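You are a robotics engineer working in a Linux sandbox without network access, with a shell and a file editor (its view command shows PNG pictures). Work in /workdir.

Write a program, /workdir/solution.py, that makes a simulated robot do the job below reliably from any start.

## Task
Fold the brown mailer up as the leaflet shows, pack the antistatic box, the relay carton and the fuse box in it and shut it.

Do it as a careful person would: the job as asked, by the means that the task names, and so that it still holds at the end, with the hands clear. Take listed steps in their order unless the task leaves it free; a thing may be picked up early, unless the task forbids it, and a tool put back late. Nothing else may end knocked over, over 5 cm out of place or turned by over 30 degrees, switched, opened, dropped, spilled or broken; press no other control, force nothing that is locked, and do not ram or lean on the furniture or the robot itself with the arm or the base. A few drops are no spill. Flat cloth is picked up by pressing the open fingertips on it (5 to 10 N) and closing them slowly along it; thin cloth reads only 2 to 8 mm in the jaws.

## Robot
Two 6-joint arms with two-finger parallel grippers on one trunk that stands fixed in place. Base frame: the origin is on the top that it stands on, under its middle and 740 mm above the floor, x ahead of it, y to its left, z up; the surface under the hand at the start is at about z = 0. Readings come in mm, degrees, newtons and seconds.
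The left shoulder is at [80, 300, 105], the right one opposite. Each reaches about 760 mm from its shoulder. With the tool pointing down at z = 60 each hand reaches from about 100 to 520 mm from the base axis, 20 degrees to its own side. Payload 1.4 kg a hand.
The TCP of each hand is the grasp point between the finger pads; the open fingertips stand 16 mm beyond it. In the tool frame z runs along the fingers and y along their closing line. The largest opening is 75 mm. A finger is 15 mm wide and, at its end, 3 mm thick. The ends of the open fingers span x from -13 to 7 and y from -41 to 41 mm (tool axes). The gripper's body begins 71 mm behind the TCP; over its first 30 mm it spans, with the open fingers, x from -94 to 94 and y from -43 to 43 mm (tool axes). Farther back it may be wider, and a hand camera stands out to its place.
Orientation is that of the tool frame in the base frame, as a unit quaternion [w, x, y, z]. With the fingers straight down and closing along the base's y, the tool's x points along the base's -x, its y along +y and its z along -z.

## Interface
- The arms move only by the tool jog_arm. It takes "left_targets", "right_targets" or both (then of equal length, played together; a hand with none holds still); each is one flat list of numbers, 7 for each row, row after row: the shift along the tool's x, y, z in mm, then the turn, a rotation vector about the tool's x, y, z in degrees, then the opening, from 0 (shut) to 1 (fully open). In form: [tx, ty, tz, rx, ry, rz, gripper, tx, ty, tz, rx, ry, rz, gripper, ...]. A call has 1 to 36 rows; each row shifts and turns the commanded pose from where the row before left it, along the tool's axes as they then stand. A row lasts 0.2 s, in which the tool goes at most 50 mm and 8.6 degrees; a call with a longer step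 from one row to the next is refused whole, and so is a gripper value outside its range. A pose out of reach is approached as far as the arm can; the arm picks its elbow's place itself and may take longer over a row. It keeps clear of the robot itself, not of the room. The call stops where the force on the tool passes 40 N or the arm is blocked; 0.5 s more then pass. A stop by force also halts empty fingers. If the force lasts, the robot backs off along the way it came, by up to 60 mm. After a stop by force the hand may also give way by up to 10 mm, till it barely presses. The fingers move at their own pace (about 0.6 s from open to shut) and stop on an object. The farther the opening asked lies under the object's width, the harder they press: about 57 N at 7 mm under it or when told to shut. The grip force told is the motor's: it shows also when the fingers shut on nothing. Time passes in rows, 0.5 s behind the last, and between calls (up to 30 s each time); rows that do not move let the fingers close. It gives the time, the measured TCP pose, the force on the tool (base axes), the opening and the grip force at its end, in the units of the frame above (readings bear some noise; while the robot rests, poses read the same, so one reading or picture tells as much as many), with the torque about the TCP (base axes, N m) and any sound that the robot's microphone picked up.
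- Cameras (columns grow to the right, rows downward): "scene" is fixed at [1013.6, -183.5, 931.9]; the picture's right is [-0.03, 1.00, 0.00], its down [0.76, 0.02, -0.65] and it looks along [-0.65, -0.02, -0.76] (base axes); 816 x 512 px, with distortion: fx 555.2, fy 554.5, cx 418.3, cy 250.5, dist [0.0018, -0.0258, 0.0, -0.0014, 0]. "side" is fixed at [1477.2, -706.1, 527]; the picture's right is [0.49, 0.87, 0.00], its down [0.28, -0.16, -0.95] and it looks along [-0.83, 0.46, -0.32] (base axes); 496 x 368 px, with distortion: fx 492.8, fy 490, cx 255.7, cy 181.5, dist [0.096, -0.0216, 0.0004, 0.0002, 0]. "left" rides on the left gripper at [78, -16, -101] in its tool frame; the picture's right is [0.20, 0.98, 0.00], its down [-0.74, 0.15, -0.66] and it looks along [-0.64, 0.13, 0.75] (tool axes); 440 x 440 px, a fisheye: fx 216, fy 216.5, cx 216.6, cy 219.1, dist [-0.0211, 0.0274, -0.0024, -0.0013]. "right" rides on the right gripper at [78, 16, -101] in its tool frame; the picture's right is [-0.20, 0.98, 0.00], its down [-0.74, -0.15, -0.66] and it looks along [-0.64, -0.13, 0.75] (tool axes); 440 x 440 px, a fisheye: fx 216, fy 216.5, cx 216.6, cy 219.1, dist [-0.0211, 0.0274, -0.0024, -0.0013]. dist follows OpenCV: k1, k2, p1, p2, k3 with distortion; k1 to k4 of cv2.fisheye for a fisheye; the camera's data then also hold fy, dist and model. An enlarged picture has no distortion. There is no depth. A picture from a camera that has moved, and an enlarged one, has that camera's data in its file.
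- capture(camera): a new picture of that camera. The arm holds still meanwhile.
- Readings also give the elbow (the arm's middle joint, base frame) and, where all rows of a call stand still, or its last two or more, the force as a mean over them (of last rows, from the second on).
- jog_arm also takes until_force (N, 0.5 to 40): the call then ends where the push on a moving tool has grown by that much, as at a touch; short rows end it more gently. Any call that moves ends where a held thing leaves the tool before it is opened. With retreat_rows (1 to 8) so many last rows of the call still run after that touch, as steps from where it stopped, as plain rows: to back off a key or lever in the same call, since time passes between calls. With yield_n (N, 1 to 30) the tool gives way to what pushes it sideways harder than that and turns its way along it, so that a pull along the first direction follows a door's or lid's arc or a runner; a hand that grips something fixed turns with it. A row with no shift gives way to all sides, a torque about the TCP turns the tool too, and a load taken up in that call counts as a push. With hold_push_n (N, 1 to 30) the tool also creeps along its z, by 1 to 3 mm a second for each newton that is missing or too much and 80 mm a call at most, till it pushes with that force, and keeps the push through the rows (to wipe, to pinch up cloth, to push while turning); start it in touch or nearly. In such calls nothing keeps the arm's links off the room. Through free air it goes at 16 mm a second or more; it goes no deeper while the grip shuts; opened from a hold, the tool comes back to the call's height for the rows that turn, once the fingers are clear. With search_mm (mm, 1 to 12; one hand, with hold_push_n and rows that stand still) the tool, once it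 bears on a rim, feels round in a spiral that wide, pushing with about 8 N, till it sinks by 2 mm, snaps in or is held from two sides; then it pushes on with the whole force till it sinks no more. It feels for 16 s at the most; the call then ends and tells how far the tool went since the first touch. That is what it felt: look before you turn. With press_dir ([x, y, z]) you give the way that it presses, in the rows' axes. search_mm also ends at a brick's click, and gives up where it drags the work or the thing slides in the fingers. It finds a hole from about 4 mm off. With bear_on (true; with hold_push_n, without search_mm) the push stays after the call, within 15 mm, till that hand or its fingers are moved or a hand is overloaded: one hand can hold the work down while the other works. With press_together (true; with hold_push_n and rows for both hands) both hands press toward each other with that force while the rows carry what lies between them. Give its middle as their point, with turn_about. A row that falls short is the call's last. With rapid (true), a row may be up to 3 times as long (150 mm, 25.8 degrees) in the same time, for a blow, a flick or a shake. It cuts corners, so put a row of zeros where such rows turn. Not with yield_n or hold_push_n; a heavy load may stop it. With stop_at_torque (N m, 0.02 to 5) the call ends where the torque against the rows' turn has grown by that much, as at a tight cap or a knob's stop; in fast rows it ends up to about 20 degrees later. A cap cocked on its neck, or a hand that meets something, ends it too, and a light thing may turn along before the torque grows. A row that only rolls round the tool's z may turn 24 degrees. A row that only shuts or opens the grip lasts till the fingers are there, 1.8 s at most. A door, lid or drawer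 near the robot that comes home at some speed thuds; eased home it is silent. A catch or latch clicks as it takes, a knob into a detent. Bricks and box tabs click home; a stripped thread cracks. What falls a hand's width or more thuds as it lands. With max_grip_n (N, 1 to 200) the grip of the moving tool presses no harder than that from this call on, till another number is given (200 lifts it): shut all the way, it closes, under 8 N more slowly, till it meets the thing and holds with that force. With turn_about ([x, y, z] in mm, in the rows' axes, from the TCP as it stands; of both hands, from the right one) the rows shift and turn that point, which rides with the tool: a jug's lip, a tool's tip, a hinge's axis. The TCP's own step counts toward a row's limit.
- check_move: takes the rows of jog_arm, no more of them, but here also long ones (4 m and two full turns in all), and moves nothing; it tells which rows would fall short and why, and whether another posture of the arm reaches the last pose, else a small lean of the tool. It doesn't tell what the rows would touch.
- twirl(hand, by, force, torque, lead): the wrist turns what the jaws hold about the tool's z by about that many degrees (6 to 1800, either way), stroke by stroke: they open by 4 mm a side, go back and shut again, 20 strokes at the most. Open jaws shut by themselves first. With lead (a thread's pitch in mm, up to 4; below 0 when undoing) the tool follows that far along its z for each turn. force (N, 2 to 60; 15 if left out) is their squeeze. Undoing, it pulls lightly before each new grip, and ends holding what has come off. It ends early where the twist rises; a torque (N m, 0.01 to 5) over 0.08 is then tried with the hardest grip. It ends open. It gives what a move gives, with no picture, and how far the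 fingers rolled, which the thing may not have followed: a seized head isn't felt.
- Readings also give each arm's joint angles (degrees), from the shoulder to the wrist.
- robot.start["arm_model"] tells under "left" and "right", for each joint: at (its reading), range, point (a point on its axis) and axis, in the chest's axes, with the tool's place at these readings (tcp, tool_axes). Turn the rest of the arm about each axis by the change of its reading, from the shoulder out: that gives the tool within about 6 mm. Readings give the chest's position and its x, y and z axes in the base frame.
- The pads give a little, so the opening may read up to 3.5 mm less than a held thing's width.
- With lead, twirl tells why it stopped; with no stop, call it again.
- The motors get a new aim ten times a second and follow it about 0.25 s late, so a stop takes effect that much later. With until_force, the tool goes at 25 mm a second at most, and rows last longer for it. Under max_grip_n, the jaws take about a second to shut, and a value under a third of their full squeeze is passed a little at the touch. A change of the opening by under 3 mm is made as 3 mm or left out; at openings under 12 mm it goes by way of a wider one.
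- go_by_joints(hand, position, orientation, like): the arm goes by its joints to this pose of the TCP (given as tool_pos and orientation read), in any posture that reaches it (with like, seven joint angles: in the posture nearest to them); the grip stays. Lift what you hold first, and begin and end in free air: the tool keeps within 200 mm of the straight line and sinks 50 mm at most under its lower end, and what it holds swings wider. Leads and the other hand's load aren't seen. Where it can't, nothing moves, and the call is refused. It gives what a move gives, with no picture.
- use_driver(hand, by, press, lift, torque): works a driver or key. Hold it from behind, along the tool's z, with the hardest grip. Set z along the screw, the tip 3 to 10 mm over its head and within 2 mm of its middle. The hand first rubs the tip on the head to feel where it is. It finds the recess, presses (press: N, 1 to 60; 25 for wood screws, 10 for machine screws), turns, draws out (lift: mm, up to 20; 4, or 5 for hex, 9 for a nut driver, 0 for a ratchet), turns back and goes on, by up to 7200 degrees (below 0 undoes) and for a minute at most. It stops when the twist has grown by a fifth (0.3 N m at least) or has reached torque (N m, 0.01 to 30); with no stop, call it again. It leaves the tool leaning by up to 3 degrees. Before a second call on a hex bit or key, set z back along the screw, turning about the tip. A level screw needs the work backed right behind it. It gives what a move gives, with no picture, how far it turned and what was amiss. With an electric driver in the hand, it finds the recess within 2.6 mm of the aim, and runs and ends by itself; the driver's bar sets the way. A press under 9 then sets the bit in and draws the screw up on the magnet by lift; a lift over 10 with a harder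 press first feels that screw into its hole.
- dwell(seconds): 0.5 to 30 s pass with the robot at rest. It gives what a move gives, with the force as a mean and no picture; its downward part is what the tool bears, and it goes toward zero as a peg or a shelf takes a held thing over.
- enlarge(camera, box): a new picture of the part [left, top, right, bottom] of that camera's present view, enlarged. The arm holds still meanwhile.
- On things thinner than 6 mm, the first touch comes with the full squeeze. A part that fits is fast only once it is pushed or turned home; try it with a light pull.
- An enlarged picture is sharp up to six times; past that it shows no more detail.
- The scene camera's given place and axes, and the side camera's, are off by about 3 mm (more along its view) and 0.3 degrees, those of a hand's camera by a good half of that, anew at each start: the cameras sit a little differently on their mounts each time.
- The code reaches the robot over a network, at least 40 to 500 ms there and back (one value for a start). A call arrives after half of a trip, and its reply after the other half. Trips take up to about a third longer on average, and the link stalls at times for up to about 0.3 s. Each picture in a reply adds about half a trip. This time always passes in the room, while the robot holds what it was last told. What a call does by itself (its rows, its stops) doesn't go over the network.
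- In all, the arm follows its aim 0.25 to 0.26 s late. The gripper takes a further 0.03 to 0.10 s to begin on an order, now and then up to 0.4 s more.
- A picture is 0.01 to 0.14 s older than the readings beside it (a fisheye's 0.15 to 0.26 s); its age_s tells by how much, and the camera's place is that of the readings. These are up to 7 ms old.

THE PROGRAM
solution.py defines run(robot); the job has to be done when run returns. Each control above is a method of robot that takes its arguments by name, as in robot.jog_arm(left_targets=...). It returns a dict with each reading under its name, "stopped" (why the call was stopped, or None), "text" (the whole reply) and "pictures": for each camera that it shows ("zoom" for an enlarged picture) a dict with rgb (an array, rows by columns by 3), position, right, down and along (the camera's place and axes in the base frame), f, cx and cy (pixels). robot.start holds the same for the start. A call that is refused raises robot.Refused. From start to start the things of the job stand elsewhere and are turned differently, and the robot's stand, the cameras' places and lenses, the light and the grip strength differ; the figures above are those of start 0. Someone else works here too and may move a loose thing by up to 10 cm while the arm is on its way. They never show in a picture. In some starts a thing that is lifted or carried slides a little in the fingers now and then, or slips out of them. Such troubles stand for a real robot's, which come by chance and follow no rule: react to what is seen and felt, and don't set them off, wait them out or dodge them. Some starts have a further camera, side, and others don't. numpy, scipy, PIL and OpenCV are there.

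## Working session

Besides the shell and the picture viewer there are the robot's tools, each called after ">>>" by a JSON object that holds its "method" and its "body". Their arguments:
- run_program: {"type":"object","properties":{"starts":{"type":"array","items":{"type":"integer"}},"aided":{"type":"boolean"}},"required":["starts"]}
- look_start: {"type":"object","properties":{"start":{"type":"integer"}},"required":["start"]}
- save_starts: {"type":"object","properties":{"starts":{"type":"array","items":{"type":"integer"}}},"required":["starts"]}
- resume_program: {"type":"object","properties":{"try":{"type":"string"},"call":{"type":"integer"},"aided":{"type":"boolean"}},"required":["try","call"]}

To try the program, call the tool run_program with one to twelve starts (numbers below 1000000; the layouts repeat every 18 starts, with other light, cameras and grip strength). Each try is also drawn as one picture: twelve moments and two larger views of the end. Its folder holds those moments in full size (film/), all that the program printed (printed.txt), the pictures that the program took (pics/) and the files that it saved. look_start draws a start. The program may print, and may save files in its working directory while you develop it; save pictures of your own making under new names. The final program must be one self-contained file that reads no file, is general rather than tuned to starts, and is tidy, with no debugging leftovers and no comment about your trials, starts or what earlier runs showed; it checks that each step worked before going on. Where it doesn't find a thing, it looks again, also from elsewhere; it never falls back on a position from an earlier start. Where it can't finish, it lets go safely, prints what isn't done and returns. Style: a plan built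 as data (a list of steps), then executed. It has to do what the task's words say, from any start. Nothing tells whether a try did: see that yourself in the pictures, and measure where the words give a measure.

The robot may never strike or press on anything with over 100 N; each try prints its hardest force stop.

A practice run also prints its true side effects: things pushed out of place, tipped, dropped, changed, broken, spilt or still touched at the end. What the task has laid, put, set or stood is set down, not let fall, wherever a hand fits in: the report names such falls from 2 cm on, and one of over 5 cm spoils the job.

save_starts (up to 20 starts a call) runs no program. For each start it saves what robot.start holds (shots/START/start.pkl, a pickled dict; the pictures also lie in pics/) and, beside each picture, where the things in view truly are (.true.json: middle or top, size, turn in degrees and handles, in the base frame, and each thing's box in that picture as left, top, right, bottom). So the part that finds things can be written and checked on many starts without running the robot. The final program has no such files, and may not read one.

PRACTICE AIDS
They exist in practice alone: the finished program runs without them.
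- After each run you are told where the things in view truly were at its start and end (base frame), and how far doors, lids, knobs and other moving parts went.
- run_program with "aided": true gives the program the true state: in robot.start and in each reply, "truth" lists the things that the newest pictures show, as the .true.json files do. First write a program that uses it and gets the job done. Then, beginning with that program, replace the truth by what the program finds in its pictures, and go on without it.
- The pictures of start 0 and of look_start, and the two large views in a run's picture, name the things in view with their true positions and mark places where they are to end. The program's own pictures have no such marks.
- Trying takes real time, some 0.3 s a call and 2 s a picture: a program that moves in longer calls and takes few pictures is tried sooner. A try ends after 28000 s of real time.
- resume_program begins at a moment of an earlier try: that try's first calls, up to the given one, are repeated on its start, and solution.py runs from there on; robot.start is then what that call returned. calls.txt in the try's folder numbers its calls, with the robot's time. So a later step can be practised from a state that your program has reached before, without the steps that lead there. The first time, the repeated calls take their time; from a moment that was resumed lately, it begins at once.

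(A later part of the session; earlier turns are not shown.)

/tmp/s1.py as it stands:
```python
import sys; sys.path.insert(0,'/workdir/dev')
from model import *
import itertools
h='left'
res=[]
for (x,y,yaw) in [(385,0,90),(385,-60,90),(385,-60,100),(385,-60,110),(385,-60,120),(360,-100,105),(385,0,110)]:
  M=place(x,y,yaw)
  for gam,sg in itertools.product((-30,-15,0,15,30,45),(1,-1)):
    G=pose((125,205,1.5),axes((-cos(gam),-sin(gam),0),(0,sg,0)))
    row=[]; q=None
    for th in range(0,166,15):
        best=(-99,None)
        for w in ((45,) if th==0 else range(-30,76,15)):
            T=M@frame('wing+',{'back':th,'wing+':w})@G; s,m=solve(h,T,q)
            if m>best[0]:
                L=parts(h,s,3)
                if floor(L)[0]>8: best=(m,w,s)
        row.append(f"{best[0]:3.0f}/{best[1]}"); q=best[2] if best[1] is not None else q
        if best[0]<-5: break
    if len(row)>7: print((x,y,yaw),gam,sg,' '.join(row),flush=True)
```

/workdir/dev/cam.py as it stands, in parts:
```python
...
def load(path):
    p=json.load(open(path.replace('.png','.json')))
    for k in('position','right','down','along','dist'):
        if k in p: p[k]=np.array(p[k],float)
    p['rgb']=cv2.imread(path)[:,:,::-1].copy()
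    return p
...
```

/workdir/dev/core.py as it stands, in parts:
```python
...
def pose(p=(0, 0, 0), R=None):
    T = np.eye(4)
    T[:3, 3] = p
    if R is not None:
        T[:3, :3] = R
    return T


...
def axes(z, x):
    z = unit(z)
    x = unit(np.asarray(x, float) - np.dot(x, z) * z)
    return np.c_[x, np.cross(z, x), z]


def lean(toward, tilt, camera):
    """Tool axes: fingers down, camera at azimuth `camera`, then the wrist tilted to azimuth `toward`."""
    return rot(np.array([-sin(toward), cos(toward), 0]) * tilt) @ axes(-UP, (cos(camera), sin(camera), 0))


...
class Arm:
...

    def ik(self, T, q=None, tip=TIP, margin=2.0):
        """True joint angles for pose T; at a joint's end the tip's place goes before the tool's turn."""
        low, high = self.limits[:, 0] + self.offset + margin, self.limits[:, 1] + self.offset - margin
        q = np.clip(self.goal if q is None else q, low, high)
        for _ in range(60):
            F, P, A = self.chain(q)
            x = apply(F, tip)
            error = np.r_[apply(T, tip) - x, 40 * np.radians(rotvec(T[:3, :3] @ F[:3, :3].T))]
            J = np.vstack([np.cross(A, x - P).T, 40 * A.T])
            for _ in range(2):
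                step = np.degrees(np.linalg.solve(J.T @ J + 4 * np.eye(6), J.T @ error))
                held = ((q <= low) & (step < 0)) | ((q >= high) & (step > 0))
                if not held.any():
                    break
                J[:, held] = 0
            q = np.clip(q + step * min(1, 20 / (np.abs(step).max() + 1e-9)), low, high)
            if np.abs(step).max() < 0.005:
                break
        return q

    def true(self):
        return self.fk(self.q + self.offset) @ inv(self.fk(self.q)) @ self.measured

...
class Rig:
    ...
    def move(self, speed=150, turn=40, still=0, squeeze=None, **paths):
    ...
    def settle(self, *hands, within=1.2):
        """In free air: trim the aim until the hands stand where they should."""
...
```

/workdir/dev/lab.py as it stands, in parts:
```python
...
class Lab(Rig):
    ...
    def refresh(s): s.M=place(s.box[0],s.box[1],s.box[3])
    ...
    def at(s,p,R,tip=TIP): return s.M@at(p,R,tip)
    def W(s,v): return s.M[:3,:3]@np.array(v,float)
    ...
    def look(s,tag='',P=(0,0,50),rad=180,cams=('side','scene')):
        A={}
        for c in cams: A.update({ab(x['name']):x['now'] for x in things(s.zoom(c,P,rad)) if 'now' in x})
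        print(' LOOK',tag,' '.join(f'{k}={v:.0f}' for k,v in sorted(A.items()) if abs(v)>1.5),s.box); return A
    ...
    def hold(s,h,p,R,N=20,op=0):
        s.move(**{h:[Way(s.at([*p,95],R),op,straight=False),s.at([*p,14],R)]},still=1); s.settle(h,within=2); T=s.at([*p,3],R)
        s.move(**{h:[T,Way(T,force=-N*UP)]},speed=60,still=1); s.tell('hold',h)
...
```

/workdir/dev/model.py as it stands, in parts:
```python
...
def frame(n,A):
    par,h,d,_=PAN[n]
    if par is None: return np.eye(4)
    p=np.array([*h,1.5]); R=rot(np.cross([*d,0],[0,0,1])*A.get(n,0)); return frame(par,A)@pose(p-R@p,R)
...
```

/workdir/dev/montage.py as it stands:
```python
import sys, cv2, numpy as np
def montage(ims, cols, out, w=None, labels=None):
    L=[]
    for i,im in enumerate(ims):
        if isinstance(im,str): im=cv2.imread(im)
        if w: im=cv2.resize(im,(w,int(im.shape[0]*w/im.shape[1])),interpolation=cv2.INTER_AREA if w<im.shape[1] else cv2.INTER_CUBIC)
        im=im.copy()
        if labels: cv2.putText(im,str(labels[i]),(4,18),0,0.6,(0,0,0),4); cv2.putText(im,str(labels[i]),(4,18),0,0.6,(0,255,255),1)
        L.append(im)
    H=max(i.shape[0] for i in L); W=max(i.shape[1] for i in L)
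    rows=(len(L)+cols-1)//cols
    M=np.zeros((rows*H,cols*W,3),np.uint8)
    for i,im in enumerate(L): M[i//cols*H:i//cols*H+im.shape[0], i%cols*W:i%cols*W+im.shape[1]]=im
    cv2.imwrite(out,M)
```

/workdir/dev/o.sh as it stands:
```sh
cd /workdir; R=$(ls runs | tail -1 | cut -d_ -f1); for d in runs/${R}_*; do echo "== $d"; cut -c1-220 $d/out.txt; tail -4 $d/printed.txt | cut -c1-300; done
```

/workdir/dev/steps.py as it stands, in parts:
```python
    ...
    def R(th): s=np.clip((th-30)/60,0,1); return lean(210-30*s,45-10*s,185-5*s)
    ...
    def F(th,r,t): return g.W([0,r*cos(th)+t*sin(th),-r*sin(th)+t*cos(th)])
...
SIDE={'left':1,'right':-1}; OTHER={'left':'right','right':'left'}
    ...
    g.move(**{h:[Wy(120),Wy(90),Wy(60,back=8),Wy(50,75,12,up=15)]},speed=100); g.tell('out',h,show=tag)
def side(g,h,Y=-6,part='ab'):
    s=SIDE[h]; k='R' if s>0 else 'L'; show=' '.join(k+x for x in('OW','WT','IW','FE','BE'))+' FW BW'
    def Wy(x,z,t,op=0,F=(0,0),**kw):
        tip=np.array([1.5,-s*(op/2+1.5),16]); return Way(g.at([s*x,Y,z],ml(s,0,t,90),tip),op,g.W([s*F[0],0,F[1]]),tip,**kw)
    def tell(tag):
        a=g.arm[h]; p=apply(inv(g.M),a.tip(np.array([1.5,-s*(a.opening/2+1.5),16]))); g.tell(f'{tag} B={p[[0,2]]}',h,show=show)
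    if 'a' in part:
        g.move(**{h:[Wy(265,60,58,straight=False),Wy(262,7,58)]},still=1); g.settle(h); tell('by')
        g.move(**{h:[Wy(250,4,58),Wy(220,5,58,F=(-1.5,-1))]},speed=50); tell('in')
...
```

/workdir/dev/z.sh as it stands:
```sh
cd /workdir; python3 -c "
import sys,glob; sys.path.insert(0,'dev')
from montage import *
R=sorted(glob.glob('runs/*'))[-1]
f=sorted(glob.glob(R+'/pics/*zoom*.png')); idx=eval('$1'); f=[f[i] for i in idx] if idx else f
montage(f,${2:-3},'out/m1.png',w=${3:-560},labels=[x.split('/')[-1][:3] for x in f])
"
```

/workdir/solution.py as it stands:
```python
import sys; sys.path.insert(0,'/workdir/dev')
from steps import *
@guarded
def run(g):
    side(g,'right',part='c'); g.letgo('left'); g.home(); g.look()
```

```bash
cd /workdir && cat dev/model.py dev/s1.py; ls dev runs shots
```

```text
import numpy as np, cv2, pickle
from kin import *
from flat import arc
np.set_printoptions(suppress=True,precision=1,linewidth=200)
AM=pickle.load(open('/workdir/shots/0/start.pkl','rb'))['arm_model']; CH={h:Chain(AM[h]) for h in('left','right')}
def mir(p): p=np.array(p,float); return np.vstack([p,p[::-1]*[-1,1]])
def miry(p): p=np.array(p,float); return np.vstack([p,p[::-1]*[1,-1]])
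PAN={'base':(None,None,None,mir([(108.3,-66.6),(108.3,66.6)])),
 'front':('base',(0,-66.6),(0,-1),mir([*arc((0,-134),11,90,0,3),(105,-134),(105,-66.6)])),
 'back':('base',(0,66.6),(0,1),mir([(105,66.6),(105,134.6)])),
 'lid':('back',(0,134.6),(0,1),mir([(97,134.6),(97,263.5)])),
 'tuck':('lid',(0,263.5),(0,1),mir([(92.8,263.5),*arc((70.8,303.5),22,0,90,4)]))}
for s,k in((1,'+'),(-1,'-')):
    m=np.array([s,1])
    PAN['outer'+k]=('base',(108.3*s,0),(s,0),miry([(108.3,68),(176.3,68)])*m)
    PAN['top'+k]=('outer'+k,(176.3*s,0),(s,0),miry([(176.3,63.6),(183,63.6)])*m)
    PAN['inner'+k]=('top'+k,(183*s,0),(s,0),miry([(183,63.6),(248,60)])*m)
    PAN['fear'+k]=('front',(105*s,0),(s,0),np.array([(105,-69.5),(105,-132.5),(142,-130),(166,-117),(166,-70)])*m)
    PAN['bear'+k]=('back',(105*s,0),(s,0),np.array([(105,69.5),(105,132.5),(142,130),(166,117),(166,70)])*m)
    PAN['wing'+k]=('lid',(97*s,0),(s,0),np.array([(97,135),(112,140),(124,148),(140,165),(155.4,190),(155.4,236),(97,257)])*m)
def frame(n,A):
    par,h,d,_=PAN[n]
    if par is None: return np.eye(4)
    p=np.array([*h,1.5]); R=rot(np.cross([*d,0],[0,0,1])*A.get(n,0)); return frame(par,A)@pose(p-R@p,R)
def tf(T,P): return np.asarray(P,float)@T[:3,:3].T+T[:3,3]
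def _pts(poly,step=7):
    lo,hi=poly.min(0),poly.max(0); X,Y=np.meshgrid(np.arange(lo[0],hi[0],step),np.arange(lo[1],hi[1],step)); P=np.c_[X.ravel(),Y.ravel()]
    P=[p for p in P if cv2.pointPolygonTest(poly.astype(np.float32),tuple(map(float,p)),False)>=0]
    for a,b in zip(poly,np.roll(poly,-1,0)): P+=list(np.linspace(a,b,int(np.linalg.norm(b-a)/3)+2))
    P=np.array(P); return np.c_[P,np.full(len(P),1.5)]
PTS={n:_pts(PAN[n][3]) for n in PAN}
from scipy.spatial import ConvexHull
class Hull:
    def __init__(s,V):
        s.V=np.array(V,float); h=ConvexHull(s.V); s.E=np.unique(np.round(h.equations,5),axis=0); s.F=h.simplices
        ed={tuple(sorted((f[i],f[(i+1)%3]))) for f in s.F for i in range(3)}
        s.P=np.vstack([np.linspace(s.V[a],s.V[b],int(np.linalg.norm(s.V[a]-s.V[b])/14)+2) for a,b in ed])
    def d(s,P): return (P@s.E[:,:3].T+s.E[:,3]).max(1)
def boxv(lo,hi): return [(x,y,z) for x in(lo[0],hi[0]) for y in(lo[1],hi[1]) for z in(lo[2],hi[2])]
def cyl(a,b,r):
    a,b=np.array(a,float),np.array(b,float); z=(b-a)/np.linalg.norm(b-a); x=np.cross(z,[.3,.5,.8]); x/=np.linalg.norm(x); y=np.cross(z,x)
    return [c+r*(np.cos(t)*x+np.sin(t)*y) for c in(a,b) for t in np.arange(8)*np.pi/4]
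FT=Hull([(x,y,z) for xs,z,t in(((-4,7),16,3),((-27,7),-10,7)) for x in xs for y in(0,t)])
FU=Hull([(x,y,z) for xs,z,t in(((-27,7),-10,7),((-45,7),-30,14),((-68,7),-47,21),((-93,7),-56,24),((-93,7),-66,28)) for x in xs for y in(0,t)])
RAIL=Hull(boxv((-95,-43,-90),(7,43,-66))); MOT=Hull(cyl((-44,0,-90),(-44,0,-145),31))
CAM={h:Hull(boxv((72,s*18-15,-124),(100,s*18+15,-94))+boxv((-20,-12,-140),(-15,12,-125))) for h,s in(('left',-1),('right',1))}
def _link(h):
    c=CH[h]; p=c.pt; a=c.ax
    return [(Hull(cyl(p[4]-a[4]*75,p[4]+a[4]*50,33)),4),(Hull(cyl(p[3]-a[3]*42,p[3]+a[3]*42,33)),3),(Hull(cyl(p[2]+[60,0,50],p[3],30)),3),(Hull(cyl(p[2]-a[2]*45,p[2]+a[2]*45,38)),2),(Hull(cyl(p[1],p[2],32)),2),(Hull(cyl(p[0]*[1,1,0],p[0]*[1,1,0]+[0,0,140],52)),0)]
LINK={h:_link(h) for h in CH}
def parts(h,q,op):
    c=CH[h]; T=c.fk(q); fl=np.diag([1.,-1,1,1]); o=pose((0,op/2,0))
    L=[('tipP',FT,T@o),('tipM',FT,T@fl@o),('finger',FU,T@o),('finger',FU,T@fl@o),('rail',RAIL,T),('motor',MOT,T),('cam',CAM[h],T)]
    for i,(H,k) in enumerate(LINK[h]):
        qq=c.at.copy(); qq[:k]=q[:k]; L.append((('wrist','pitch','fore','elbow','upper','foot')[i],H,c.fk(qq)@inv(c.T0)))
    return L
MAST=[('mast',Hull(cyl((0,0,0),(0,0,60),50)),np.eye(4)),('pole',Hull(cyl((0,0,0),(0,0,700),20)),np.eye(4))]
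def sd(L,P,skip=()):
    best=(1e9,'')
    for n,H,T in L:
        if n in skip: continue
        d=H.d(tf(np.linalg.inv(T),P)).min()
        if d<best[0]: best=(d,n)
    return best
def cloud(L,skip=()): return np.vstack([tf(T,H.P) for n,H,T in L if n not in skip])
def gap(L1,L2):
    a=sd(L1,cloud(L2)); b=sd(L2,cloud(L1)); return round(min(a[0],b[0])),a[1]+'/'+b[1]
def card(L,M,A,skip=('tipP','tipM'),names=None):
    r=[(*sd(L,tf(M@frame(n,A),PTS[n]),skip+('foot',)),n) for n in names or PAN]; d,a,b=min(r); return round(d-1.5),a+'/'+b
def floor(L): d,n=min((tf(T,H.V)[:,2].min(),n) for n,H,T in L if n not in('tipP','tipM','foot','finger')); return round(d),n
def solve(h,T,q=None):
    c=CH[h]; best=None
    d=T[:2,3]-c.pt[0][:2]; az=-np.degrees(np.arctan2(d[1],d[0]))
    for q0 in([] if q is None else [q])+[np.r_[az,c.at[1:4],90,0],np.r_[az,c.at[1:3],30,90,0]]:
        s,e=c.ik(T,q0); s=(s-c.at+180)%360-180+c.at; m=c.margin(s).min()-e
        if best is None or m>best[1]: best=(s,m)
        if m>0: break
    return best
def draw(Ls,M,A,views=((90,20),(0,20),(0,89)),c=None,s=1.0,size=(420,380),text=''):
    c=M[:3,3]+[-40,0,70] if c is None else np.array(c); ims=[]
    for az,el in views:
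        R=rot([0,0,az])@rot([0,-el,0]); u,v,w=R[:,1],-R[:,2],R[:,0]; F=[]
        for n in PAN:
            P=tf(M@frame(n,A),np.c_[PAN[n][3],np.full(len(PAN[n][3]),1.5)]); F.append((P,(110,160,210),True))
        for k,L in enumerate(Ls):
            for n,H,T in L:
                V=tf(T,H.V)
                for f in H.F: F.append((V[f],((150,110,90),(90,140,90),(150,150,150))[min(k,2)],False))
        W,Hh=size; im=np.full((Hh,W,3),255,np.uint8); zb=np.full((Hh,W),-1e9); X,Y=np.meshgrid(np.arange(W),np.arange(Hh))
        for P,col,edge in F:
            Q=np.c_[(P-c)@u*s+W/2,(P-c)@v*s+Hh/2,(P-c)@w*s]; N=np.cross(Q-Q[0],np.roll(Q,-1,0)-Q[0]).sum(0)
            if abs(N[2])<1e-3: continue
            x0,y0=np.clip(Q[:,:2].min(0).astype(int),0,(W,Hh)); x1,y1=np.clip(Q[:,:2].max(0).astype(int)+2,0,(W,Hh))
            if x1<=x0 or y1<=y0: continue
            m=np.zeros((y1-y0,x1-x0),np.uint8); pp=np.round(Q[:,:2]-[x0,y0]).astype(np.int32); cv2.fillPoly(m,[pp],1)
            if edge: cv2.polylines(m,[pp],True,2)
            sl=np.s_[y0:y1,x0:x1]; z=np.clip(Q[0,2]-(N[0]*(X[sl]-Q[0,0])+N[1]*(Y[sl]-Q[0,1]))/N[2],Q[:,2].min(),Q[:,2].max()); ok=(m>0)&(z>zb[sl]); zb[sl][ok]=z[ok]
            sh=0.55+0.45*abs(N@[.3,-.5,.8])/np.linalg.norm(N); im[sl][ok]=np.array(col)*sh; im[sl][ok&(m==2)]=(20,40,60)
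        ims.append(im)
    o=np.hstack(ims); cv2.putText(o,text,(4,14),0,0.5,(0,0,200),1); return o
def axes(z,x):
    z=np.array(z,float); z/=np.linalg.norm(z); x=np.array(x,float); x=x-(x@z)*z; x/=np.linalg.norm(x); return np.c_[x,np.cross(z,x),z]
def place(x,y,yaw): return pose((x,y,0),rot([0,0,yaw]))
sin=lambda a:np.sin(np.radians(a)); cos=lambda a:np.cos(np.radians(a))
TIP=np.array([1.5,0,16.])
def lean(az,tilt,xaz):
    "tool axes: wrist lies toward azimuth az (mailer frame, from +X), tilt from upright; camera toward azimuth xaz before tilting"
    return rot(np.array([-sin(az),cos(az),0])*tilt)@axes((0,0,-1),(cos(xaz),sin(xaz),0))
def at(p,R,tip=TIP): return pose(np.asarray(p,float)-R@tip,R)
def score(h,M,T,As,op=0,other=None,q=None,skip=('tipP','tipM')):
    q,m=solve(h,M@T,q)
    if m<0: return (m,999,999,999),q,None
    L=parts(h,q,op); c=min(card(L,M,A,skip) for A in As); o=gap(L,(other or [])+MAST)
    return (round(m),c,floor(L),o),q,L
def worst(s): return min(x if np.isscalar(x) else x[0] for x in s)
def pry_pose(e,n,xdir,side,th,B=-68,op=60):
    e=np.array([*e,0.]); n=np.array([*n,0.]); Z=np.array([0,0,1.]); t=np.cross(Z,n); t*=np.sign(t@np.array([*xdir,0]))
    R=axes(-Z*cos(side)-t*sin(side),t); sg=np.sign(R[:,1]@n)
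    return at(e+n*B+Z*3,rot(np.cross(n,Z)*th)@R,np.array([1.5,-sg*(op/2+1.5),16]))
def show(r,k=5):
    for x in sorted(r,key=lambda x:-x[0])[:k]: print('  ',*x)
def sc(h,M,T,As,op=0,other=None,names=None,skip=('tipP','tipM'),q=None):
    q,m=solve(h,M@T,q)
    if m<0: return (round(m),999,999,999),None
    L=parts(h,q,op); return (round(m),min(card(L,M,A,skip,names) for A in As),floor(L),gap(L,(other or [])+MAST)),L
def ear_tip(s,f,e,wall=85,rho=44,z=34):
    n=('f' if f<0 else 'b')+'ear'+('+' if s>0 else '-'); return tf(frame(n,{'front':wall,'back':wall,n:e}),[s*(105+rho),f*(66.6+z),-3]),n
def own(L): return gap([x for x in L if x[0] in('finger','rail','motor','cam','wrist','pitch')],[x for x in L if x[0] in('upper','foot')])
from model import *
M=place(358,-35,90)
TRAY={'front':89,'back':89,'lid':-16}
for k in '+-': TRAY.update({'outer'+k:90,'top'+k:80,'inner'+k:100,'fear'+k:90,'bear'+k:90})
def ev(h,T,A,op,other=None,q=None,names=None):
    q,m=solve(h,M@T,q)
    if m<0: return (round(m),),q
    L=parts(h,q,op); return (round(m),card(L,M,A,names=names),own(L),gap(L,(other or [])+MAST)),q
def holder(h,p,R,op=50):
    q,m=solve(h,M@at(p,R)); return parts(h,q,op)
if __name__=='__main__':
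    H=holder('right',(-50,-20,3),lean(180,25,180))
    print('tuck pinch')
    for cam in(1,-1):
      for tilt in(-20,0,20):
        print(cam,tilt)
        q=None
        for L,tau in((-16,0),(-10,40),(-5,80),(-5,115)):
            A=dict(TRAY,lid=L,tuck=tau); R=axes((-cos(tilt),-sin(tilt),0),(0,cam,0))
            s,q=ev('left',frame('tuck',A)@at((65,298,1.5),R),A,3,H,q,names=[n for n in PAN if n!='tuck']); print('   ',tau,s,q)
    print('wing sweep')
    for cam in(1,-1):
      for tilt in(0,20,40):
        print(cam,tilt); q=None
        for w,op in((0,66),(45,66),(90,66),(135,50)):
            A=dict(TRAY,tuck=60); A['wing+']=w; R=axes((-cos(tilt),-sin(tilt),0),(0,cam,0)); sg=np.sign(R[2,1])
            s,q=ev('left',frame('lid',A)@at((97+45*cos(w)+3*sin(w),205,1.5+45*sin(w)-3*cos(w)),R,np.array([1.5,sg*(op/2+1.5),16])),A,op,H,q); print('   ',w,s,q)
dev:
__pycache__
cal1.py
cal2.py
cam.py
core.py
dp.py
flat.py
geo0.py
id1.py
kin.py
lab.py
model.py
montage.py
o.sh
ops.py
rig.py
s1.py
states.pkl
steps.py
z.sh

runs:
002_start0
003_start0
004_start0
005_start0
006_start0
007_start0
008_start0
009_start0
010_start0
011_start0
012_start0
013_start0
014_start0
014_start1
014_start2
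015_start0
016_start0
017_start0
018_start0
019_start0
020_start0
020_start1
020_start4
021_start0
022_start0
023_start0
024_start0
025_start0
026_start0
027_start0
028_start0
029_start0
030_start0
031_start0
032_start0
033_start0
034_start0
035_start0
036_start0
037_start0
038_start0
039_start0
040_start0
041_start0
042_start0
043_start0

shots:
0
1
10
11
12
13
14
15
16
17
2
3
4
5
6
7
8
9
```

```bash
cd /workdir && cat dev/ops.py runs/015_start0/solution.py runs/018_start0/solution.py; ls runs/043_start0 runs/043_start0/pics | head -40; cat dev/flat.py dev/cam.py
```

```text
from rig import *
from model import lean,frame,tf,place,sin,cos
Z=np.array([0,0,1.])
def W(g,v): return g.M[:3,:3]@np.array(v,float)
def tipof(g,h,tip=TIP): return tf(inv(g.M)@g.true(h),tip)
def slide(g,M1,pts,N=9):
    R={h:g.M[:3,:3]@lean(0 if h=='left' else 180,15,0 if h=='left' else 180) for h in H}; M0=g.M
    T=lambda h,M,z=3,d=0:pose(tf(M,[*pts[h],z])+d-R[h]@TIP,R[h])
    g.sync(); g.tfree(**{h:[(T(h,M0,90),0),T(h,M0,15)] for h in H})
    g.tgo(**{h:[T(h,M0),g.push(h,T(h,M0),[0,0,-N])] for h in H},v=40,still=1)
    off={h:(tf(g.true(h),TIP)-tf(M0,[*pts[h],3]))*[1,1,0] for h in H}; print('off',off)
    u={h:tf(M1,[*pts[h],0])-tf(M0,[*pts[h],0]) for h in H}; u={h:u[h]/np.linalg.norm(u[h]) for h in H}
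    g.tgo(**{h:[g.push(h,T(h,blend(M0,M1,s),3,off[h]),0.3*N*u[h]-N*Z) for s in(0.05,.25,.5,.75,1)] for h in H},v=60,still=1)
    d={h:0 for h in H}
    for i in range(4):
        e={h:(tf(M1,[*pts[h],3])+off[h]-tf(g.true(h),TIP))*[1,1,0] for h in H}; print('err',e,angles(g.r))
        if max(np.linalg.norm(e[h]) for h in H)<3: break
        d={h:d[h]+e[h] for h in H}; g.tgo(**{h:g.push(h,T(h,M1,3,off[h]+d[h]),0.3*N*u[h]-N*Z) for h in H},v=40,still=1)
    cur={h:g.true(h) for h in H}
    g.tgo(**{h:[g.push(h,cur[h],-N*Z),cur[h],pose([0,0,60])@cur[h]] for h in H},v=80); g.fromtruth(g.r); print('slid',angles(g.r))
def pry(g,h,e,n,xdir,side=0,G=8,N=14,top=40,B=-68):
    e=np.array([*e,0.]); n=np.array([*n,0.]); t=np.cross(Z,n); t*=np.sign(t@np.array([*xdir,0]))
    R=axes(-Z*cos(side)-t*sin(side),t); sg=np.sign(R[:,1]@n); ax=np.cross(n,Z); x=7 if side>10 else 1.5
    def P(th,dB,zB,op): tb=np.array([x,-sg*(op/2+1.5),16]); return g.at(e+n*dB+Z*zB,rot(ax*th)@R,tb),tb
    def tell(tag):
        T=inv(g.M)@g.true(h); op=g.r[h+'_opening']; a=tf(T,[x,sg*op/2,16])-e; b=tf(T,[x,-sg*(op/2+1.5),16])-e; F=g.M[:3,:3].T@g.force(h)
        print(f"  {tag}: A d={a@n:.1f} z={a[2]:.1f} B d={b@n:.1f} z={b[2]:.1f} op={op} grip={g.r[h+'_finger_force']} Fn={F@n:.1f} Fz={F[2]:.1f} {angles(g.r)}")
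    g.sync(h); g.tfree(**{h:[(P(-2,B,70,75)[0],1),P(-2,B,12,75)[0]]})
    T,tb=P(-3,B,3,75); g.tgo(**{h:[T,g.push(h,T,-N*Z,np.array([x,0,16]))]},v=40,still=2); tell('down')
    T,tb=P(-3,B,3,66); g.tgo(**{h:[(g.push(h,T,-N*Z,np.array([x,0,16])),0)]},v=40,still=8,max_grip_n=G); tell('shut')
    for th in range(10,top+1,10):
        T,tb=P(th,B,3,66); g.tgo(**{h:g.push(h,T,-N*Z,tb)},v=60,w=30); tell(f'tilt {th}')
    g.go(**{h:(None,1)},still=3); tell('open'); g.tgo(**{h:[P(top,B,10,66)[0],P(top,B-7,50,66)[0],P(0,B-7,90,66)[0]]}); tell('off'); g.fromtruth(g.r)
def hold(g,h,p,R,N=20):
    g.sync(h); g.tfree(**{h:[(g.at([*p,70],R),0),g.at([*p,13],R)]}); T=g.at([*p,3],R); g.tgo(**{h:[T,g.push(h,T,-N*Z)]},v=40,still=1); g.tell('hold',h)
def letgo(g,h,up=70):
    T=g.true(h); g.tgo(**{h:[T,pose(Z*up)@T]},v=80)
def allang(g,rad=260):
    A={}
    for c in('side','scene'):
        r=g.zoom(c,g.M[:3,3]+[-20,0,60],rad); t=r['truth']; t=t['things'] if isinstance(t,dict) else t
        for x in t:
            if 'now' in x: A[''.join(w[0] for w in x['name'].split()[2:]).upper()]=round(x['now'])
    print('  ALL',' '.join(f'{k}={v}' for k,v in sorted(A.items())),angles(r).split('box')[-1]); return A
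def home(g,**kw):
    g.sync(); g.tgo(**{h:g.at([230*s,-20,170],lean(90-90*s,25,90-90*s)) for h,s in(('left',1),('right',-1)) if not kw or h in kw})
def front(g,h,X=-65,N=22):
    R=lean(180,35,180) if h=='right' else lean(0,35,0)
    def P(th):
        if th<=90: return [X,-66.6-67.5*cos(th)-4.5+6*cos(th),max(3,1.5+67.5*sin(th)-15)]
        return [X,-66.6-53*cos(th)-4.5*sin(th),1.5+53*sin(th)-3*cos(th)]
    g.sync(h); p=np.array(P(15))-[0,16,0]
    g.tfree(**{h:[(g.at(p+[0,0,80],R),0),g.at(p+[0,0,1],R)]}); g.tell('by',h)
    for th in(15,30,45,60,75,90,105,120,135,150):
        g.tgo(**{h:g.at(P(th),R)},v=50); g.tell(f'front {th}',h)
    T=g.at(P(160),R); g.tgo(**{h:g.push(h,T,N*W(g,[0,sin(160),cos(160)]))},v=40,still=12); g.tell('press',h); allang(g)
    g.tgo(**{h:[g.at(P(th),R) for th in(150,120,90)]+[g.at(np.array(P(90))+[0,-15,50],R)]},v=80)
import sys; sys.path.insert(0,'/workdir/dev')
from ops import *
def run(robot):
    out=open('out.txt','w'); sys.stdout=out
    g=True_(robot,OFF0); g.M=pose([293.7,-70.2,0],rot([0,0,99.9]))
    g.go(left=tool([250,430,150],35),right=tool([250,-430,150],-35)); g.zoom('scene',[250,-70,0],330)
    slide(g,place(385,-65,101),{'left':(145,0),'right':(-145,0)})
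    g.go(left=tool([300,330,150],10))
    pry(g,'right',(155.4,207),(1,0),(0,-1),top=60)
    hold(g,'right',(-170,-10),lean(180,35,90))
    def G(w,d,gap=0,th=0,lid=0): return g.M@frame('wing+',{'back':th,'wing+':w,'lid':lid})@pose((d,200,1.5+gap),axes((-1,0,0),(0,-1,0)))
    # scoop
    E=g.M@frame('wing+',{'wing+':27})@[155.4,200,1.5,1]; R=G(52,0)[:3,:3]; n=R[:,1]*np.sign(R[2,1])
    S=lambda d:pose(E[:3]+R[:,2]*(d-16)+n*10,R)
    g.sync('left'); g.tfree(left=[(pose(Z*60)@S(-20),0.5),S(-12)]); g.tfree(left=S(17),v=50); g.tell('in','left'); g.zoom('scene',E[:3],120)
    g.tgo(left=[G(40,154,10),G(55,154,15),G(55,140,8)],v=40); g.tell('lift','left')
    g.tgo(left=(G(55,140),0),still=5,max_grip_n=200); g.tell('pinch','left'); g.zoom('scene',E[:3],150)
    for th,w in((15,55),(30,45),(45,35),(60,25),(75,15),(90,5),(105,0),(120,-5),(135,-10),(150,-15),(160,-20),(170,-25)):
        g.tgo(left=G(w,140,0,th),v=80,w=30); g.tell(f'roll {th} {w}','left','right')
        if th in(45,90,135,170): g.zoom('scene',g.M[:3,3]+[-30,0,60],250)
    g.save(); out.close()
import sys; sys.path.insert(0,'/workdir/dev')
from ops import *
def run(robot):
    out=open('out.txt','w'); sys.stdout=out
    g=True_(robot,OFF0); g.M=place(386,-69,99)
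    def G(w,th,lid=0,d=140): return g.M@frame('wing+',{'back':th,'wing+':w,'lid':lid})@pose((d,200,1.5),axes((-1,0,0),(0,-1,0)))
    for i in range(3):
        g.go(left=g.aim['left'],still=4); g.tell(f'wait {i}','left')
    g.go(left=pose([0,0,110])@g.aim['left'],v=80); g.tell('up','left'); g.sync('left')
    for th,lid,w in((120,10,-5),(100,0,0),(90,-20,15),(90,-40,25),(90,-60,40),(85,-30,20)):
        g.tgo(left=G(w,th,lid),v=80,w=30); g.tell(f'roll {th} {lid} {w}','left'); allang(g)
    g.tgo(left=(None,0.5),still=3); g.tgo(left=g.true('left')@pose((0,0,-60))); allang(g)
    letgo(g,'right'); allang(g)
    g.save(); out.close()
runs/043_start0:
calls.txt
film
film.png
out.txt
pics
printed.txt
solution.py
state2.pkl

runs/043_start0/pics:
325_zoom.json
325_zoom.png
326_zoom.json
326_zoom.png
import numpy as np, cv2
from cam import project
from kin import *
from scipy.ndimage import map_coordinates, gaussian_filter1d
def arc(c,r,a0,a1,n): t=np.radians(np.linspace(a0,a1,n)); return list(np.c_[c[0]+r*np.cos(t),c[1]+r*np.sin(t)])
HALF=np.array([*arc((0,-134),11,90,0,4),(105,-134),(105,-132.5),(142,-130),(166,-117),(166,-73),(163,-69.5),(176.3,-68),(176.3,-63.6),(248,-60),(248,-46.5),(250,-45),(250,-25),(248,-23),(248,23),(250,25),(250,45),(248,46.5),(248,60),(176.3,63.6),(176.3,68),(163,69.5),(166,73),(166,117),(142,130),(105,132.5),(105,134.6),(100,136),(112,140),(124,148),(140,165),(155.4,190),(155.4,236),(97,257),(97,263.3),(92.8,263.3),*arc((70.8,303.5),22,0,90,5)])
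OUT=np.vstack([HALF,HALF[::-1]*[-1,1]])
def samples(poly,step,closed=True,minlen=8):
    P=[];N=[]
    for a,b in zip(poly,np.roll(poly,-1,0) if closed else poly[1:]):
        L=np.linalg.norm(b-a)
        if L<minlen: continue
        t=(b-a)/L; n=max(1,int((L-3)/step))
        for s in (np.arange(n)+.5)/n: P.append(a+(1.5+s*(L-3))*t); N.append([t[1],-t[0]])
    return np.array(P),np.array(N)
def feat(rgb):
    x=np.log(cv2.GaussianBlur(rgb.astype(np.float32),(0,0),0.7)+6)
    return x
def camT(p): return pose(p['position'],np.c_[p['right'],p['down'],p['along']])
def withT(p,T): return dict(p,position=T[:3,3],right=T[:3,0],down=T[:3,1],along=T[:3,2])
def match(p,F,M,reach,step=6):
    "silhouette points of the flat blank at pose M, matched in picture p; returns model pts, image pts, normals, weights"
    P,N=samples(OUT,step); C=(inv(M)@np.r_[p['position'],1])[:3]
    z=np.where(((C[:2]-P)*N).sum(1)>0,0,3.)
    X=np.c_[P,z]; W=X@M[:3,:3].T+M[:3,3]; Tn=np.c_[-N[:,1],N[:,0],0*z]@M[:3,:3].T; Nn=np.c_[N,0*z]@M[:3,:3].T
    u=project(p,W); t=project(p,W+Tn)-u; t/=np.linalg.norm(t,axis=1)[:,None]; n=np.c_[t[:,1],-t[:,0]]; n*=np.sign(((project(p,W+Nn)-u)*n).sum(1))[:,None]
    s=np.arange(-reach-4,reach+4.01,0.5); Q=u[:,None]+s[None,:,None]*n[:,None]
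    prof=0
    for k in(-2,0,2): prof=prof+np.stack([map_coordinates(F[...,c],[Q[...,1]+k*t[:,1:],Q[...,0]+k*t[:,:1]],order=1,mode='nearest') for c in range(3)],-1)/3
    red=prof[...,0]-prof[...,1]; lum=prof.mean(-1)
    g=-gaussian_filter1d(red,2,axis=1,order=1)*2*3+0.5*np.clip(gaussian_filter1d(lum,2,axis=1,order=1)*2,-0.05,0.2)
    inner=np.roll(red,6,1); inl=np.roll(lum,8,1); outl=np.roll(lum,-6,1)
    g=g*(inner>np.percentile(red,75)-0.06)*(outl>np.median(lum)-0.5)
    g=g[:,8:-8]; ss=s[8:-8]; i=g.argmax(1); best=g.max(1)
    ii=np.clip(i,1,len(ss)-2); r=np.arange(len(i)); a,b,c=g[r,ii-1],g[r,ii],g[r,ii+1]
    off=ss[ii]+0.25*np.clip((a-c)/(a-2*b+c-1e-9),-2,2)
    hh,ww=F.shape[:2]; ok=(best>0.025)&(i==ii)&(u[:,0]>5)&(u[:,0]<ww-5)&(u[:,1]>5)&(u[:,1]<hh-5)&((W-p['position'])@p['along']>20)
    return X[ok],(u+off[:,None]*n)[ok],n[ok]
def fitcam(p,M,reaches=(24,16,10,5,3,3),sig=(15,4)):
    from scipy.optimize import least_squares
    F=feat(p['rgb']); T0=camT(p); x=np.zeros(6)
    mk=lambda x:withT(p,T0@pose(x[:3],rot(x[3:])))
    for R in reaches:
        X,U,n=match(mk(x),F,M,R); W=X@M[:3,:3].T+M[:3,3]
        f=lambda x:np.r_[((project(mk(x),W)-U)*n).sum(1),x[:3]/sig[0],x[3:]/sig[1]]
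        o=least_squares(f,x,loss='cauchy',f_scale=max(0.5,R/8)); x=o.x
    return mk(x),f(x)[:-6],(X,U,n)
import numpy as np, cv2, json
def load(path):
    p=json.load(open(path.replace('.png','.json')))
    for k in('position','right','down','along','dist'):
        if k in p: p[k]=np.array(p[k],float)
    p['rgb']=cv2.imread(path)[:,:,::-1].copy()
    return p
def project(p,P):
    P=np.asarray(P,float); d=P-p['position']
    x=d@p['right']; y=d@p['down']; z=d@p['along']
    fy=p.get('fy',p['f']); m=p.get('model')
    if m=='fisheye':
        r=np.hypot(x,y)+1e-12; t=np.arctan2(r,z); k=p['dist']
        td=t*(1+k[0]*t**2+k[1]*t**4+k[2]*t**6+k[3]*t**8); u=x/r*td; v=y/r*td
    else:
        u=x/z; v=y/z
        if m=='radial':
            k=p['dist']; r2=u*u+v*v; g=1+k[0]*r2+k[1]*r2**2+k[4]*r2**3
            u,v=u*g+2*k[2]*u*v+k[3]*(r2+2*u*u), v*g+k[2]*(r2+2*v*v)+2*k[3]*u*v
    return np.stack([p['f']*u+p['cx'],fy*v+p['cy']],-1)
def rect(p,o,ex,ey,xr,yr,s):
    xs=np.arange(xr[0],xr[1],1/s); ys=np.arange(yr[1],yr[0],-1/s)
    X,Y=np.meshgrid(xs,ys); P=np.asarray(o)+X[...,None]*np.asarray(ex)+Y[...,None]*np.asarray(ey)
    uv=project(p,P).astype(np.float32)
    return cv2.remap(p['rgb'],uv[...,0],uv[...,1],cv2.INTER_CUBIC)
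def grid(im,xr,yr,s,step=50,col=(0,255,255)):
    im=im.copy(); o=im.copy()
    for x in range(int(np.ceil(xr[0]/step))*step,int(xr[1]),step):
        u=int(round((x-xr[0])*s)); cv2.line(o,(u,0),(u,im.shape[0]),col,1); cv2.putText(im,str(x),(u+2,10),0,0.35,col,1); cv2.putText(o,str(x),(u+2,10),0,0.35,col,1)
    for y in range(int(np.ceil(yr[0]/step))*step,int(yr[1]),step):
        v=int(round((yr[1]-y)*s)); cv2.line(o,(0,v),(im.shape[1],v),col,1); cv2.putText(im,str(y),(0,v-2),0,0.35,col,1); cv2.putText(o,str(y),(0,v-2),0,0.35,col,1)
    return cv2.addWeighted(im,0.7,o,0.3,0)
```

View /workdir/start0/pics/000_scene.png

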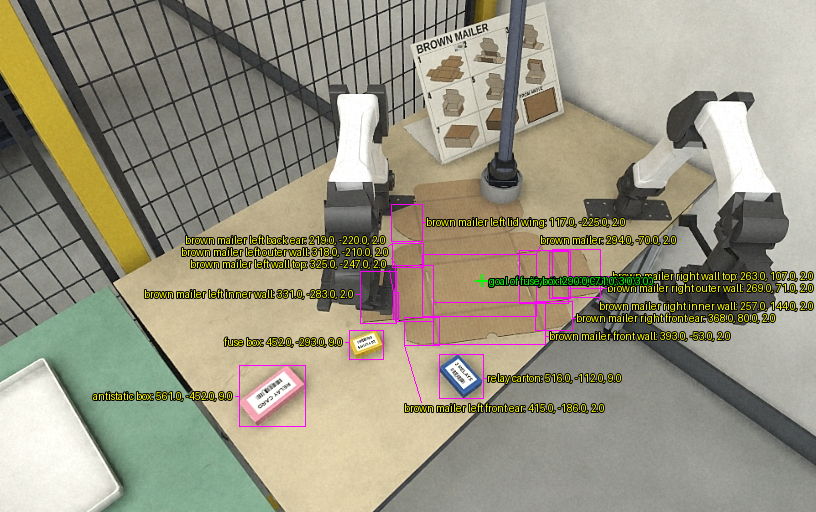

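```bash
cd /workdir && sed -i "s/def side(g,h,Y=-6,part='ab')/def side(g,h,Y=-6,part='abc')/" dev/steps.py && cat >> dev/steps.py <<'EOF'
def tuck(g,h,L0=-16,top=115):
    s=SIDE[h]; show='L TF BW'
    def P(L,tau,x=68): return g.M@frame('tuck',{'back':89,'lid':L,'tuck':tau})@at((s*x,298,1.5),axes((-s,0,0),(0,-1,0)))
    g.move(**{h:[Way(P(L0,0,150),55,straight=False),P(L0,0)]},still=1); g.settle(h,within=2); g.tell('at',h,show=show)
    g.move(**{h:Way(grip=0)},still=5,squeeze=200); g.tell('shut',h,show=show); print(g.reading[h+'_opening'],g.reading[h+'_finger_force'])
    for tau in(30,60,90,top):
        g.move(**{h:[P(L0,t) for t in(tau-15,tau)]},speed=100); g.tell(f'tuck {tau}',h,show=show)
    g.look(P=(0,40,130))
    g.move(**{h:[P(L0,t) for t in(100,85,70,60)]},speed=100); g.move(**{h:Way(grip=30)},still=3); g.move(**{h:P(L0,60,170)}); g.tell('off',h,show=show)
def wing(g,h,L0=-16,top=135,Y=190,r=45,tilt=20):
    s=SIDE[h]; show=('R' if s>0 else 'L')+'LW L TF BW'; R=axes((-s*cos(tilt),-sin(tilt),0),(0,-1,0)); sg=np.sign(R[2,1]); F=frame('lid',{'back':89,'lid':L0})
    def P(w,op=66,back=3,r=r,N=0,**kw):
        tip=np.array([1.5,sg*(op/2+1.5),16]); n=np.array([-s*sin(w),0,cos(w)])
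        return Way(g.M@F@at(np.array([s*(97+r*cos(w)),Y,1.5+r*sin(w)])-back*n,R,tip),op,g.W(F[:3,:3]@n)*N,tip,**kw)
    g.move(**{h:[P(0,back=20,r=110,straight=False),P(0,back=14)]},still=1); g.tell('behind',h,show=show)
    for ws in((0,15),(30,45),(60,75),(90,105),(120,top)):
        g.move(**{h:[P(w,N=2) for w in ws]},speed=60); g.tell(f'wing {ws[-1]}',h,show=show)
    g.look(P=(0,40,130))
    g.move(**{h:[P(110),P(90),P(65,back=12),P(50,back=20,r=80)]},speed=100); g.tell('off',h,show=show)
EOF
cat > solution.py <<'EOF'
import sys; sys.path.insert(0,'/workdir/dev')
from steps import *
@guarded
def run(g):
    g.look(); g.refresh()
    g.hold('right',(-50,-10),lean(180,25,180),op=40)
    tuck(g,'left'); wing(g,'left'); g.look(P=(0,40,130))
EOF
```

```text
(no output)
```

>>> {"method": "resume_program", "body": {"try": "043_start0", "call": 271, "aided": true}}

```text
start 0: the program ran to its end; ended at 441 s after 20 calls; force stops 0; side effects: spares mailer is still touched; picture: runs/044_start0/film.png
truly, at the start (base frame, mm): brown mailer middle [294.0, -70.0, 2.0], turned 100.0 degrees; antistatic box middle [561.0, -452.0, 9.0], turned -44.0 degrees; brown mailer inside top [290.0, -71.0, 3.0], turned 100.0 degrees; relay carton middle [516.0, -112.0, 9.0], turned 39.0 degrees; fuse box middle [452.0, -293.0, 9.0], turned -65.0 degrees; brown mailer left inner wall middle [331.0, -283.0, 2.0], turned to 0.0 degrees (shut 90.0, open 0.0); brown mailer left wall top middle [325.0, -247.0, 2.0], turned to 0.0 degrees (shut 90.0, open 0.0); brown mailer left front ear middle [415.0, -186.0, 2.0], turned to -0.0 degrees (shut 90.0, open 0.0); brown mailer left outer wall middle [318.0, -210.0, 2.0], turned to 0.0 degrees (shut 90.0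, open 0.0); brown mailer left back ear middle [219.0, -220.0, 2.0], turned to 0.0 degrees (shut 90.0, open 0.0); brown mailer right inner wall middle [257.0, 144.0, 2.0], turned to 0.0 degrees (shut 90.0, open 0.0); brown mailer right front ear middle [368.0, 80.0, 2.0], turned to -0.0 degrees (shut 90.0, open 0.0); brown mailer right wall top middle [263.0, 107.0, 2.0], turned to 0.0 degrees (shut 90.0, open 0.0); brown mailer front wall middle [393.0, -53.0, 2.0], turned to 0.0 degrees (shut 90.0, open 0.0); brown mailer right outer wall middle [269.0, 71.0, 2.0], turned to 0.0 degrees (shut 90.0, open 0.0); brown mailer left lid wing middle [117.0, -225.0, 2.0], turned to 0.0 degrees (shut 90.0, open 0.0)
truly, at the end (base frame, mm): brown mailer middle [359.0, -35.0, 2.0], turned 90.0 degrees; antistatic box middle [561.0, -452.0, 9.0], turned -44.0 degrees; brown mailer inside top [355.0, -35.0, 3.0], turned 90.0 degrees; relay carton middle [574.0, -108.0, 9.0], turned 40.0 degrees; fuse box middle [503.0, -290.0, 9.0], turned -81.0 degrees; brown mailer left inner wall middle [359.0, -136.0, 37.0], turned to 99.4 degrees (shut 90.0, open 0.0); brown mailer left outer wall middle [359.0, -143.0, 36.0], turned to 89.7 degrees (shut 90.0, open 0.0); brown mailer left front ear middle [396.0, -140.0, 35.0], turned to 89.6 degrees (shut 90.0, open 0.0); brown mailer left wall top middle [359.0, -140.0, 70.0], turned to 79.9 degrees (shut 90.0, open 0.0); brown mailer front wall middle [426.0, -35.0, 35.0], turned to 89.3 degrees (shut 90.0, open 0.0); brown mailer back wall middle [292.0, -35.0, 36.0], turned to 88.8 degrees (shut 90.0, open 0.0); brown mailer right lid wing middle [274.0, 88.0, 133.0], turned to 5.3 degrees (shut 90.0, open 0.0); brown mailer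 lid middle [272.0, -35.0, 132.0], turned to -15.8 degrees (shut 90.0, open 0.0); brown mailer left lid wing middle [272.0, -157.0, 133.0], turned to 0.0 degrees (shut 90.0, open 0.0); brown mailer right inner wall middle [359.0, 67.0, 37.0], turned to 100.7 degrees (shut 90.0, open 0.0); brown mailer right front ear middle [396.0, 70.0, 35.0], turned to 89.6 degrees (shut 90.0, open 0.0)
truly, parts that move: brown mailer left inner wall turns from 90 (shut) to 0 (open) degrees: 0 at the start, 0 to 116.8 on the way, 99.4 at the end; brown mailer left wall top turns from 90 (shut) to 0 (open) degrees: 0 at the start, 0 to 99.5 on the way, 79.9 at the end; brown mailer left front ear turns from 90 (shut) to 0 (open) degrees: -0 at the start, -0 to 89.6 on the way, 89.6 at the end; brown mailer left outer wall turns from 90 (shut) to 0 (open) degrees: 0 at the start, 0 to 90.4 on the way, 89.7 at the end; brown mailer left back ear turns from 90 (shut) to 0 (open) degrees: 0 at the start, 0 to 90 on the way, 89.6 at the end; brown mailer right inner wall turns from 90 (shut) to 0 (open) degrees: 0 at the start, 0 to 100.7 on the way, 100.7 at the end; brown mailer right front ear turns from 90 (shut) to 0 (open) degrees: -0 at the start, -0 to 89.6 on the way, 89.6 at the end; brown mailer right wall top turns from 90 (shut) to 0 (open) degrees: 0 at the start, 0 to 79.1 on the way, 78.6 at the end
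```

```bash
cd /workdir && sh dev/o.sh; sh dev/z.sh "[2,3,4,5,6,7]" 3 520
```

```text
== runs/044_start0
 LOOK  LBE=90 LFE=90 LIW=99 LOW=90 LWT=80 RBE=90 RFE=90 RIW=101 RLW=5 ROW=90 RWT=79 (359.0, -35.0, 2.0, 90.0, 0)
hold t=421 | r (-54,-6,-1) e(-4,4,-4) P(-0.2,-0.0,-19.1) o40 |  box(0,0,2) 0
at t=427 | l (68,115,224) e(-0,-1,-1) P(3.2,0.6,0.2) o55 | L=-16 TF=-15 BW=89 box(0,0,2) 0
shut t=429 | l (68,114,225) e(-0,-1,-0) P(2.9,0.8,0.2) o2 | L=-16 TF=-1 BW=89 box(0,0,2) 0
2.0 57.3
tuck 30 t=430 | l (68,93,228) e(0,-5,2) P(1.8,1.4,-0.1) o2 | L=-14 TF=24 BW=89 box(0,0,2) 0
tuck 60 t=432 | l (68,78,220) e(-0,-4,2) P(2.2,1.3,-0.6) o2 | L=-15 TF=54 BW=89 box(0,0,2) 0
tuck 90 t=433 | l (68,70,204) e(-0,-3,2) P(2.1,0.7,-2.6) o2 | L=-16 TF=86 BW=89 box(0,0,2) 0
tuck 115 t=435 | l (67,70,188) e(-1,-1,0) P(2.9,0.6,-0.8) o2 | L=-16 TF=113 BW=88 box(0,0,2) 0
 LOOK  BW=88 FW=89 L=-16 LBE=90 LFE=90 LIW=99 LOW=90 LWT=80 RLW=5 RWT=79 TF=113 (359.0, -35.0, 2.0, 90.0, 0)
  NOTE 440.9 left hand out of reach, approached as far as the arm can: row 4 (row 4: joint 5 at its end (1 is at the shoulder); short by 14.0 mm and 1.0 degrees)
FAILED reach
 LOOK  BW=89 FW=89 L=-16 LBE=90 LFE=90 LIW=99 LOW=90 LWT=80 RIW=101 RLW=5 (359.0, -35.0, 2.0, 90.0, 0)Traceback (most recent call last):
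  File "<string>", line 5, in <module>
    f=sorted(glob.glob(R+'/pics/*zoom*.png')); idx=eval('[2,3,4,5,6,7]'); f=[f[i] for i in idx] if idx else f
                                                                             ~^^^
IndexError: list index out of range
```

```bash
cd /workdir && tail -8 runs/044_start0/calls.txt | cut -c1-150; python3 - <<'EOF'
import pickle
m=pickle.load(open('shots/0/start.pkl','rb'))['arm_model']['left']; print(m['range'])
EOF
sed -i 's/def ik(self, T, q=None, tip=TIP, margin=2.0):/def ik(self, T, q=None, tip=TIP, margin=MARGIN):/; s/^STICTION = .*/&\nMARGIN = np.array([2, 2, 2, 2, 9, 2.0])      # degrees kept from the ends of the joints/' dev/core.py
sed -i 's/g.move(\*\*{h:P(L0,60,170)})/g.move(**{h:P(L0,60,125)})/' dev/steps.py
```

```text
284 434.8 s jog_arm
285 434.8 s enlarge
286 435.0 s enlarge
287 437.2 s jog_arm
288 439.1 s jog_arm
289 440.9 s jog_arm
290 440.9 s enlarge
291 441.1 s enlarge
[[-148.0, 173.0], [-88.0, 118.0], [0.0, 0.0], [2.0, 175.0], [-88.0, 88.0], [2.0, 178.0], [-118.0, 118.0]]
```

```bash
cd /workdir && cat > solution.py <<'EOF'
import sys; sys.path.insert(0,'/workdir/dev')
from steps import *
@guarded
def run(g):
    g.move(left=g.arm['left'].true()@pose((0,0,-55)))
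    wing(g,'left'); g.look(P=(0,40,130))
EOF
```

```text
(no output)
```

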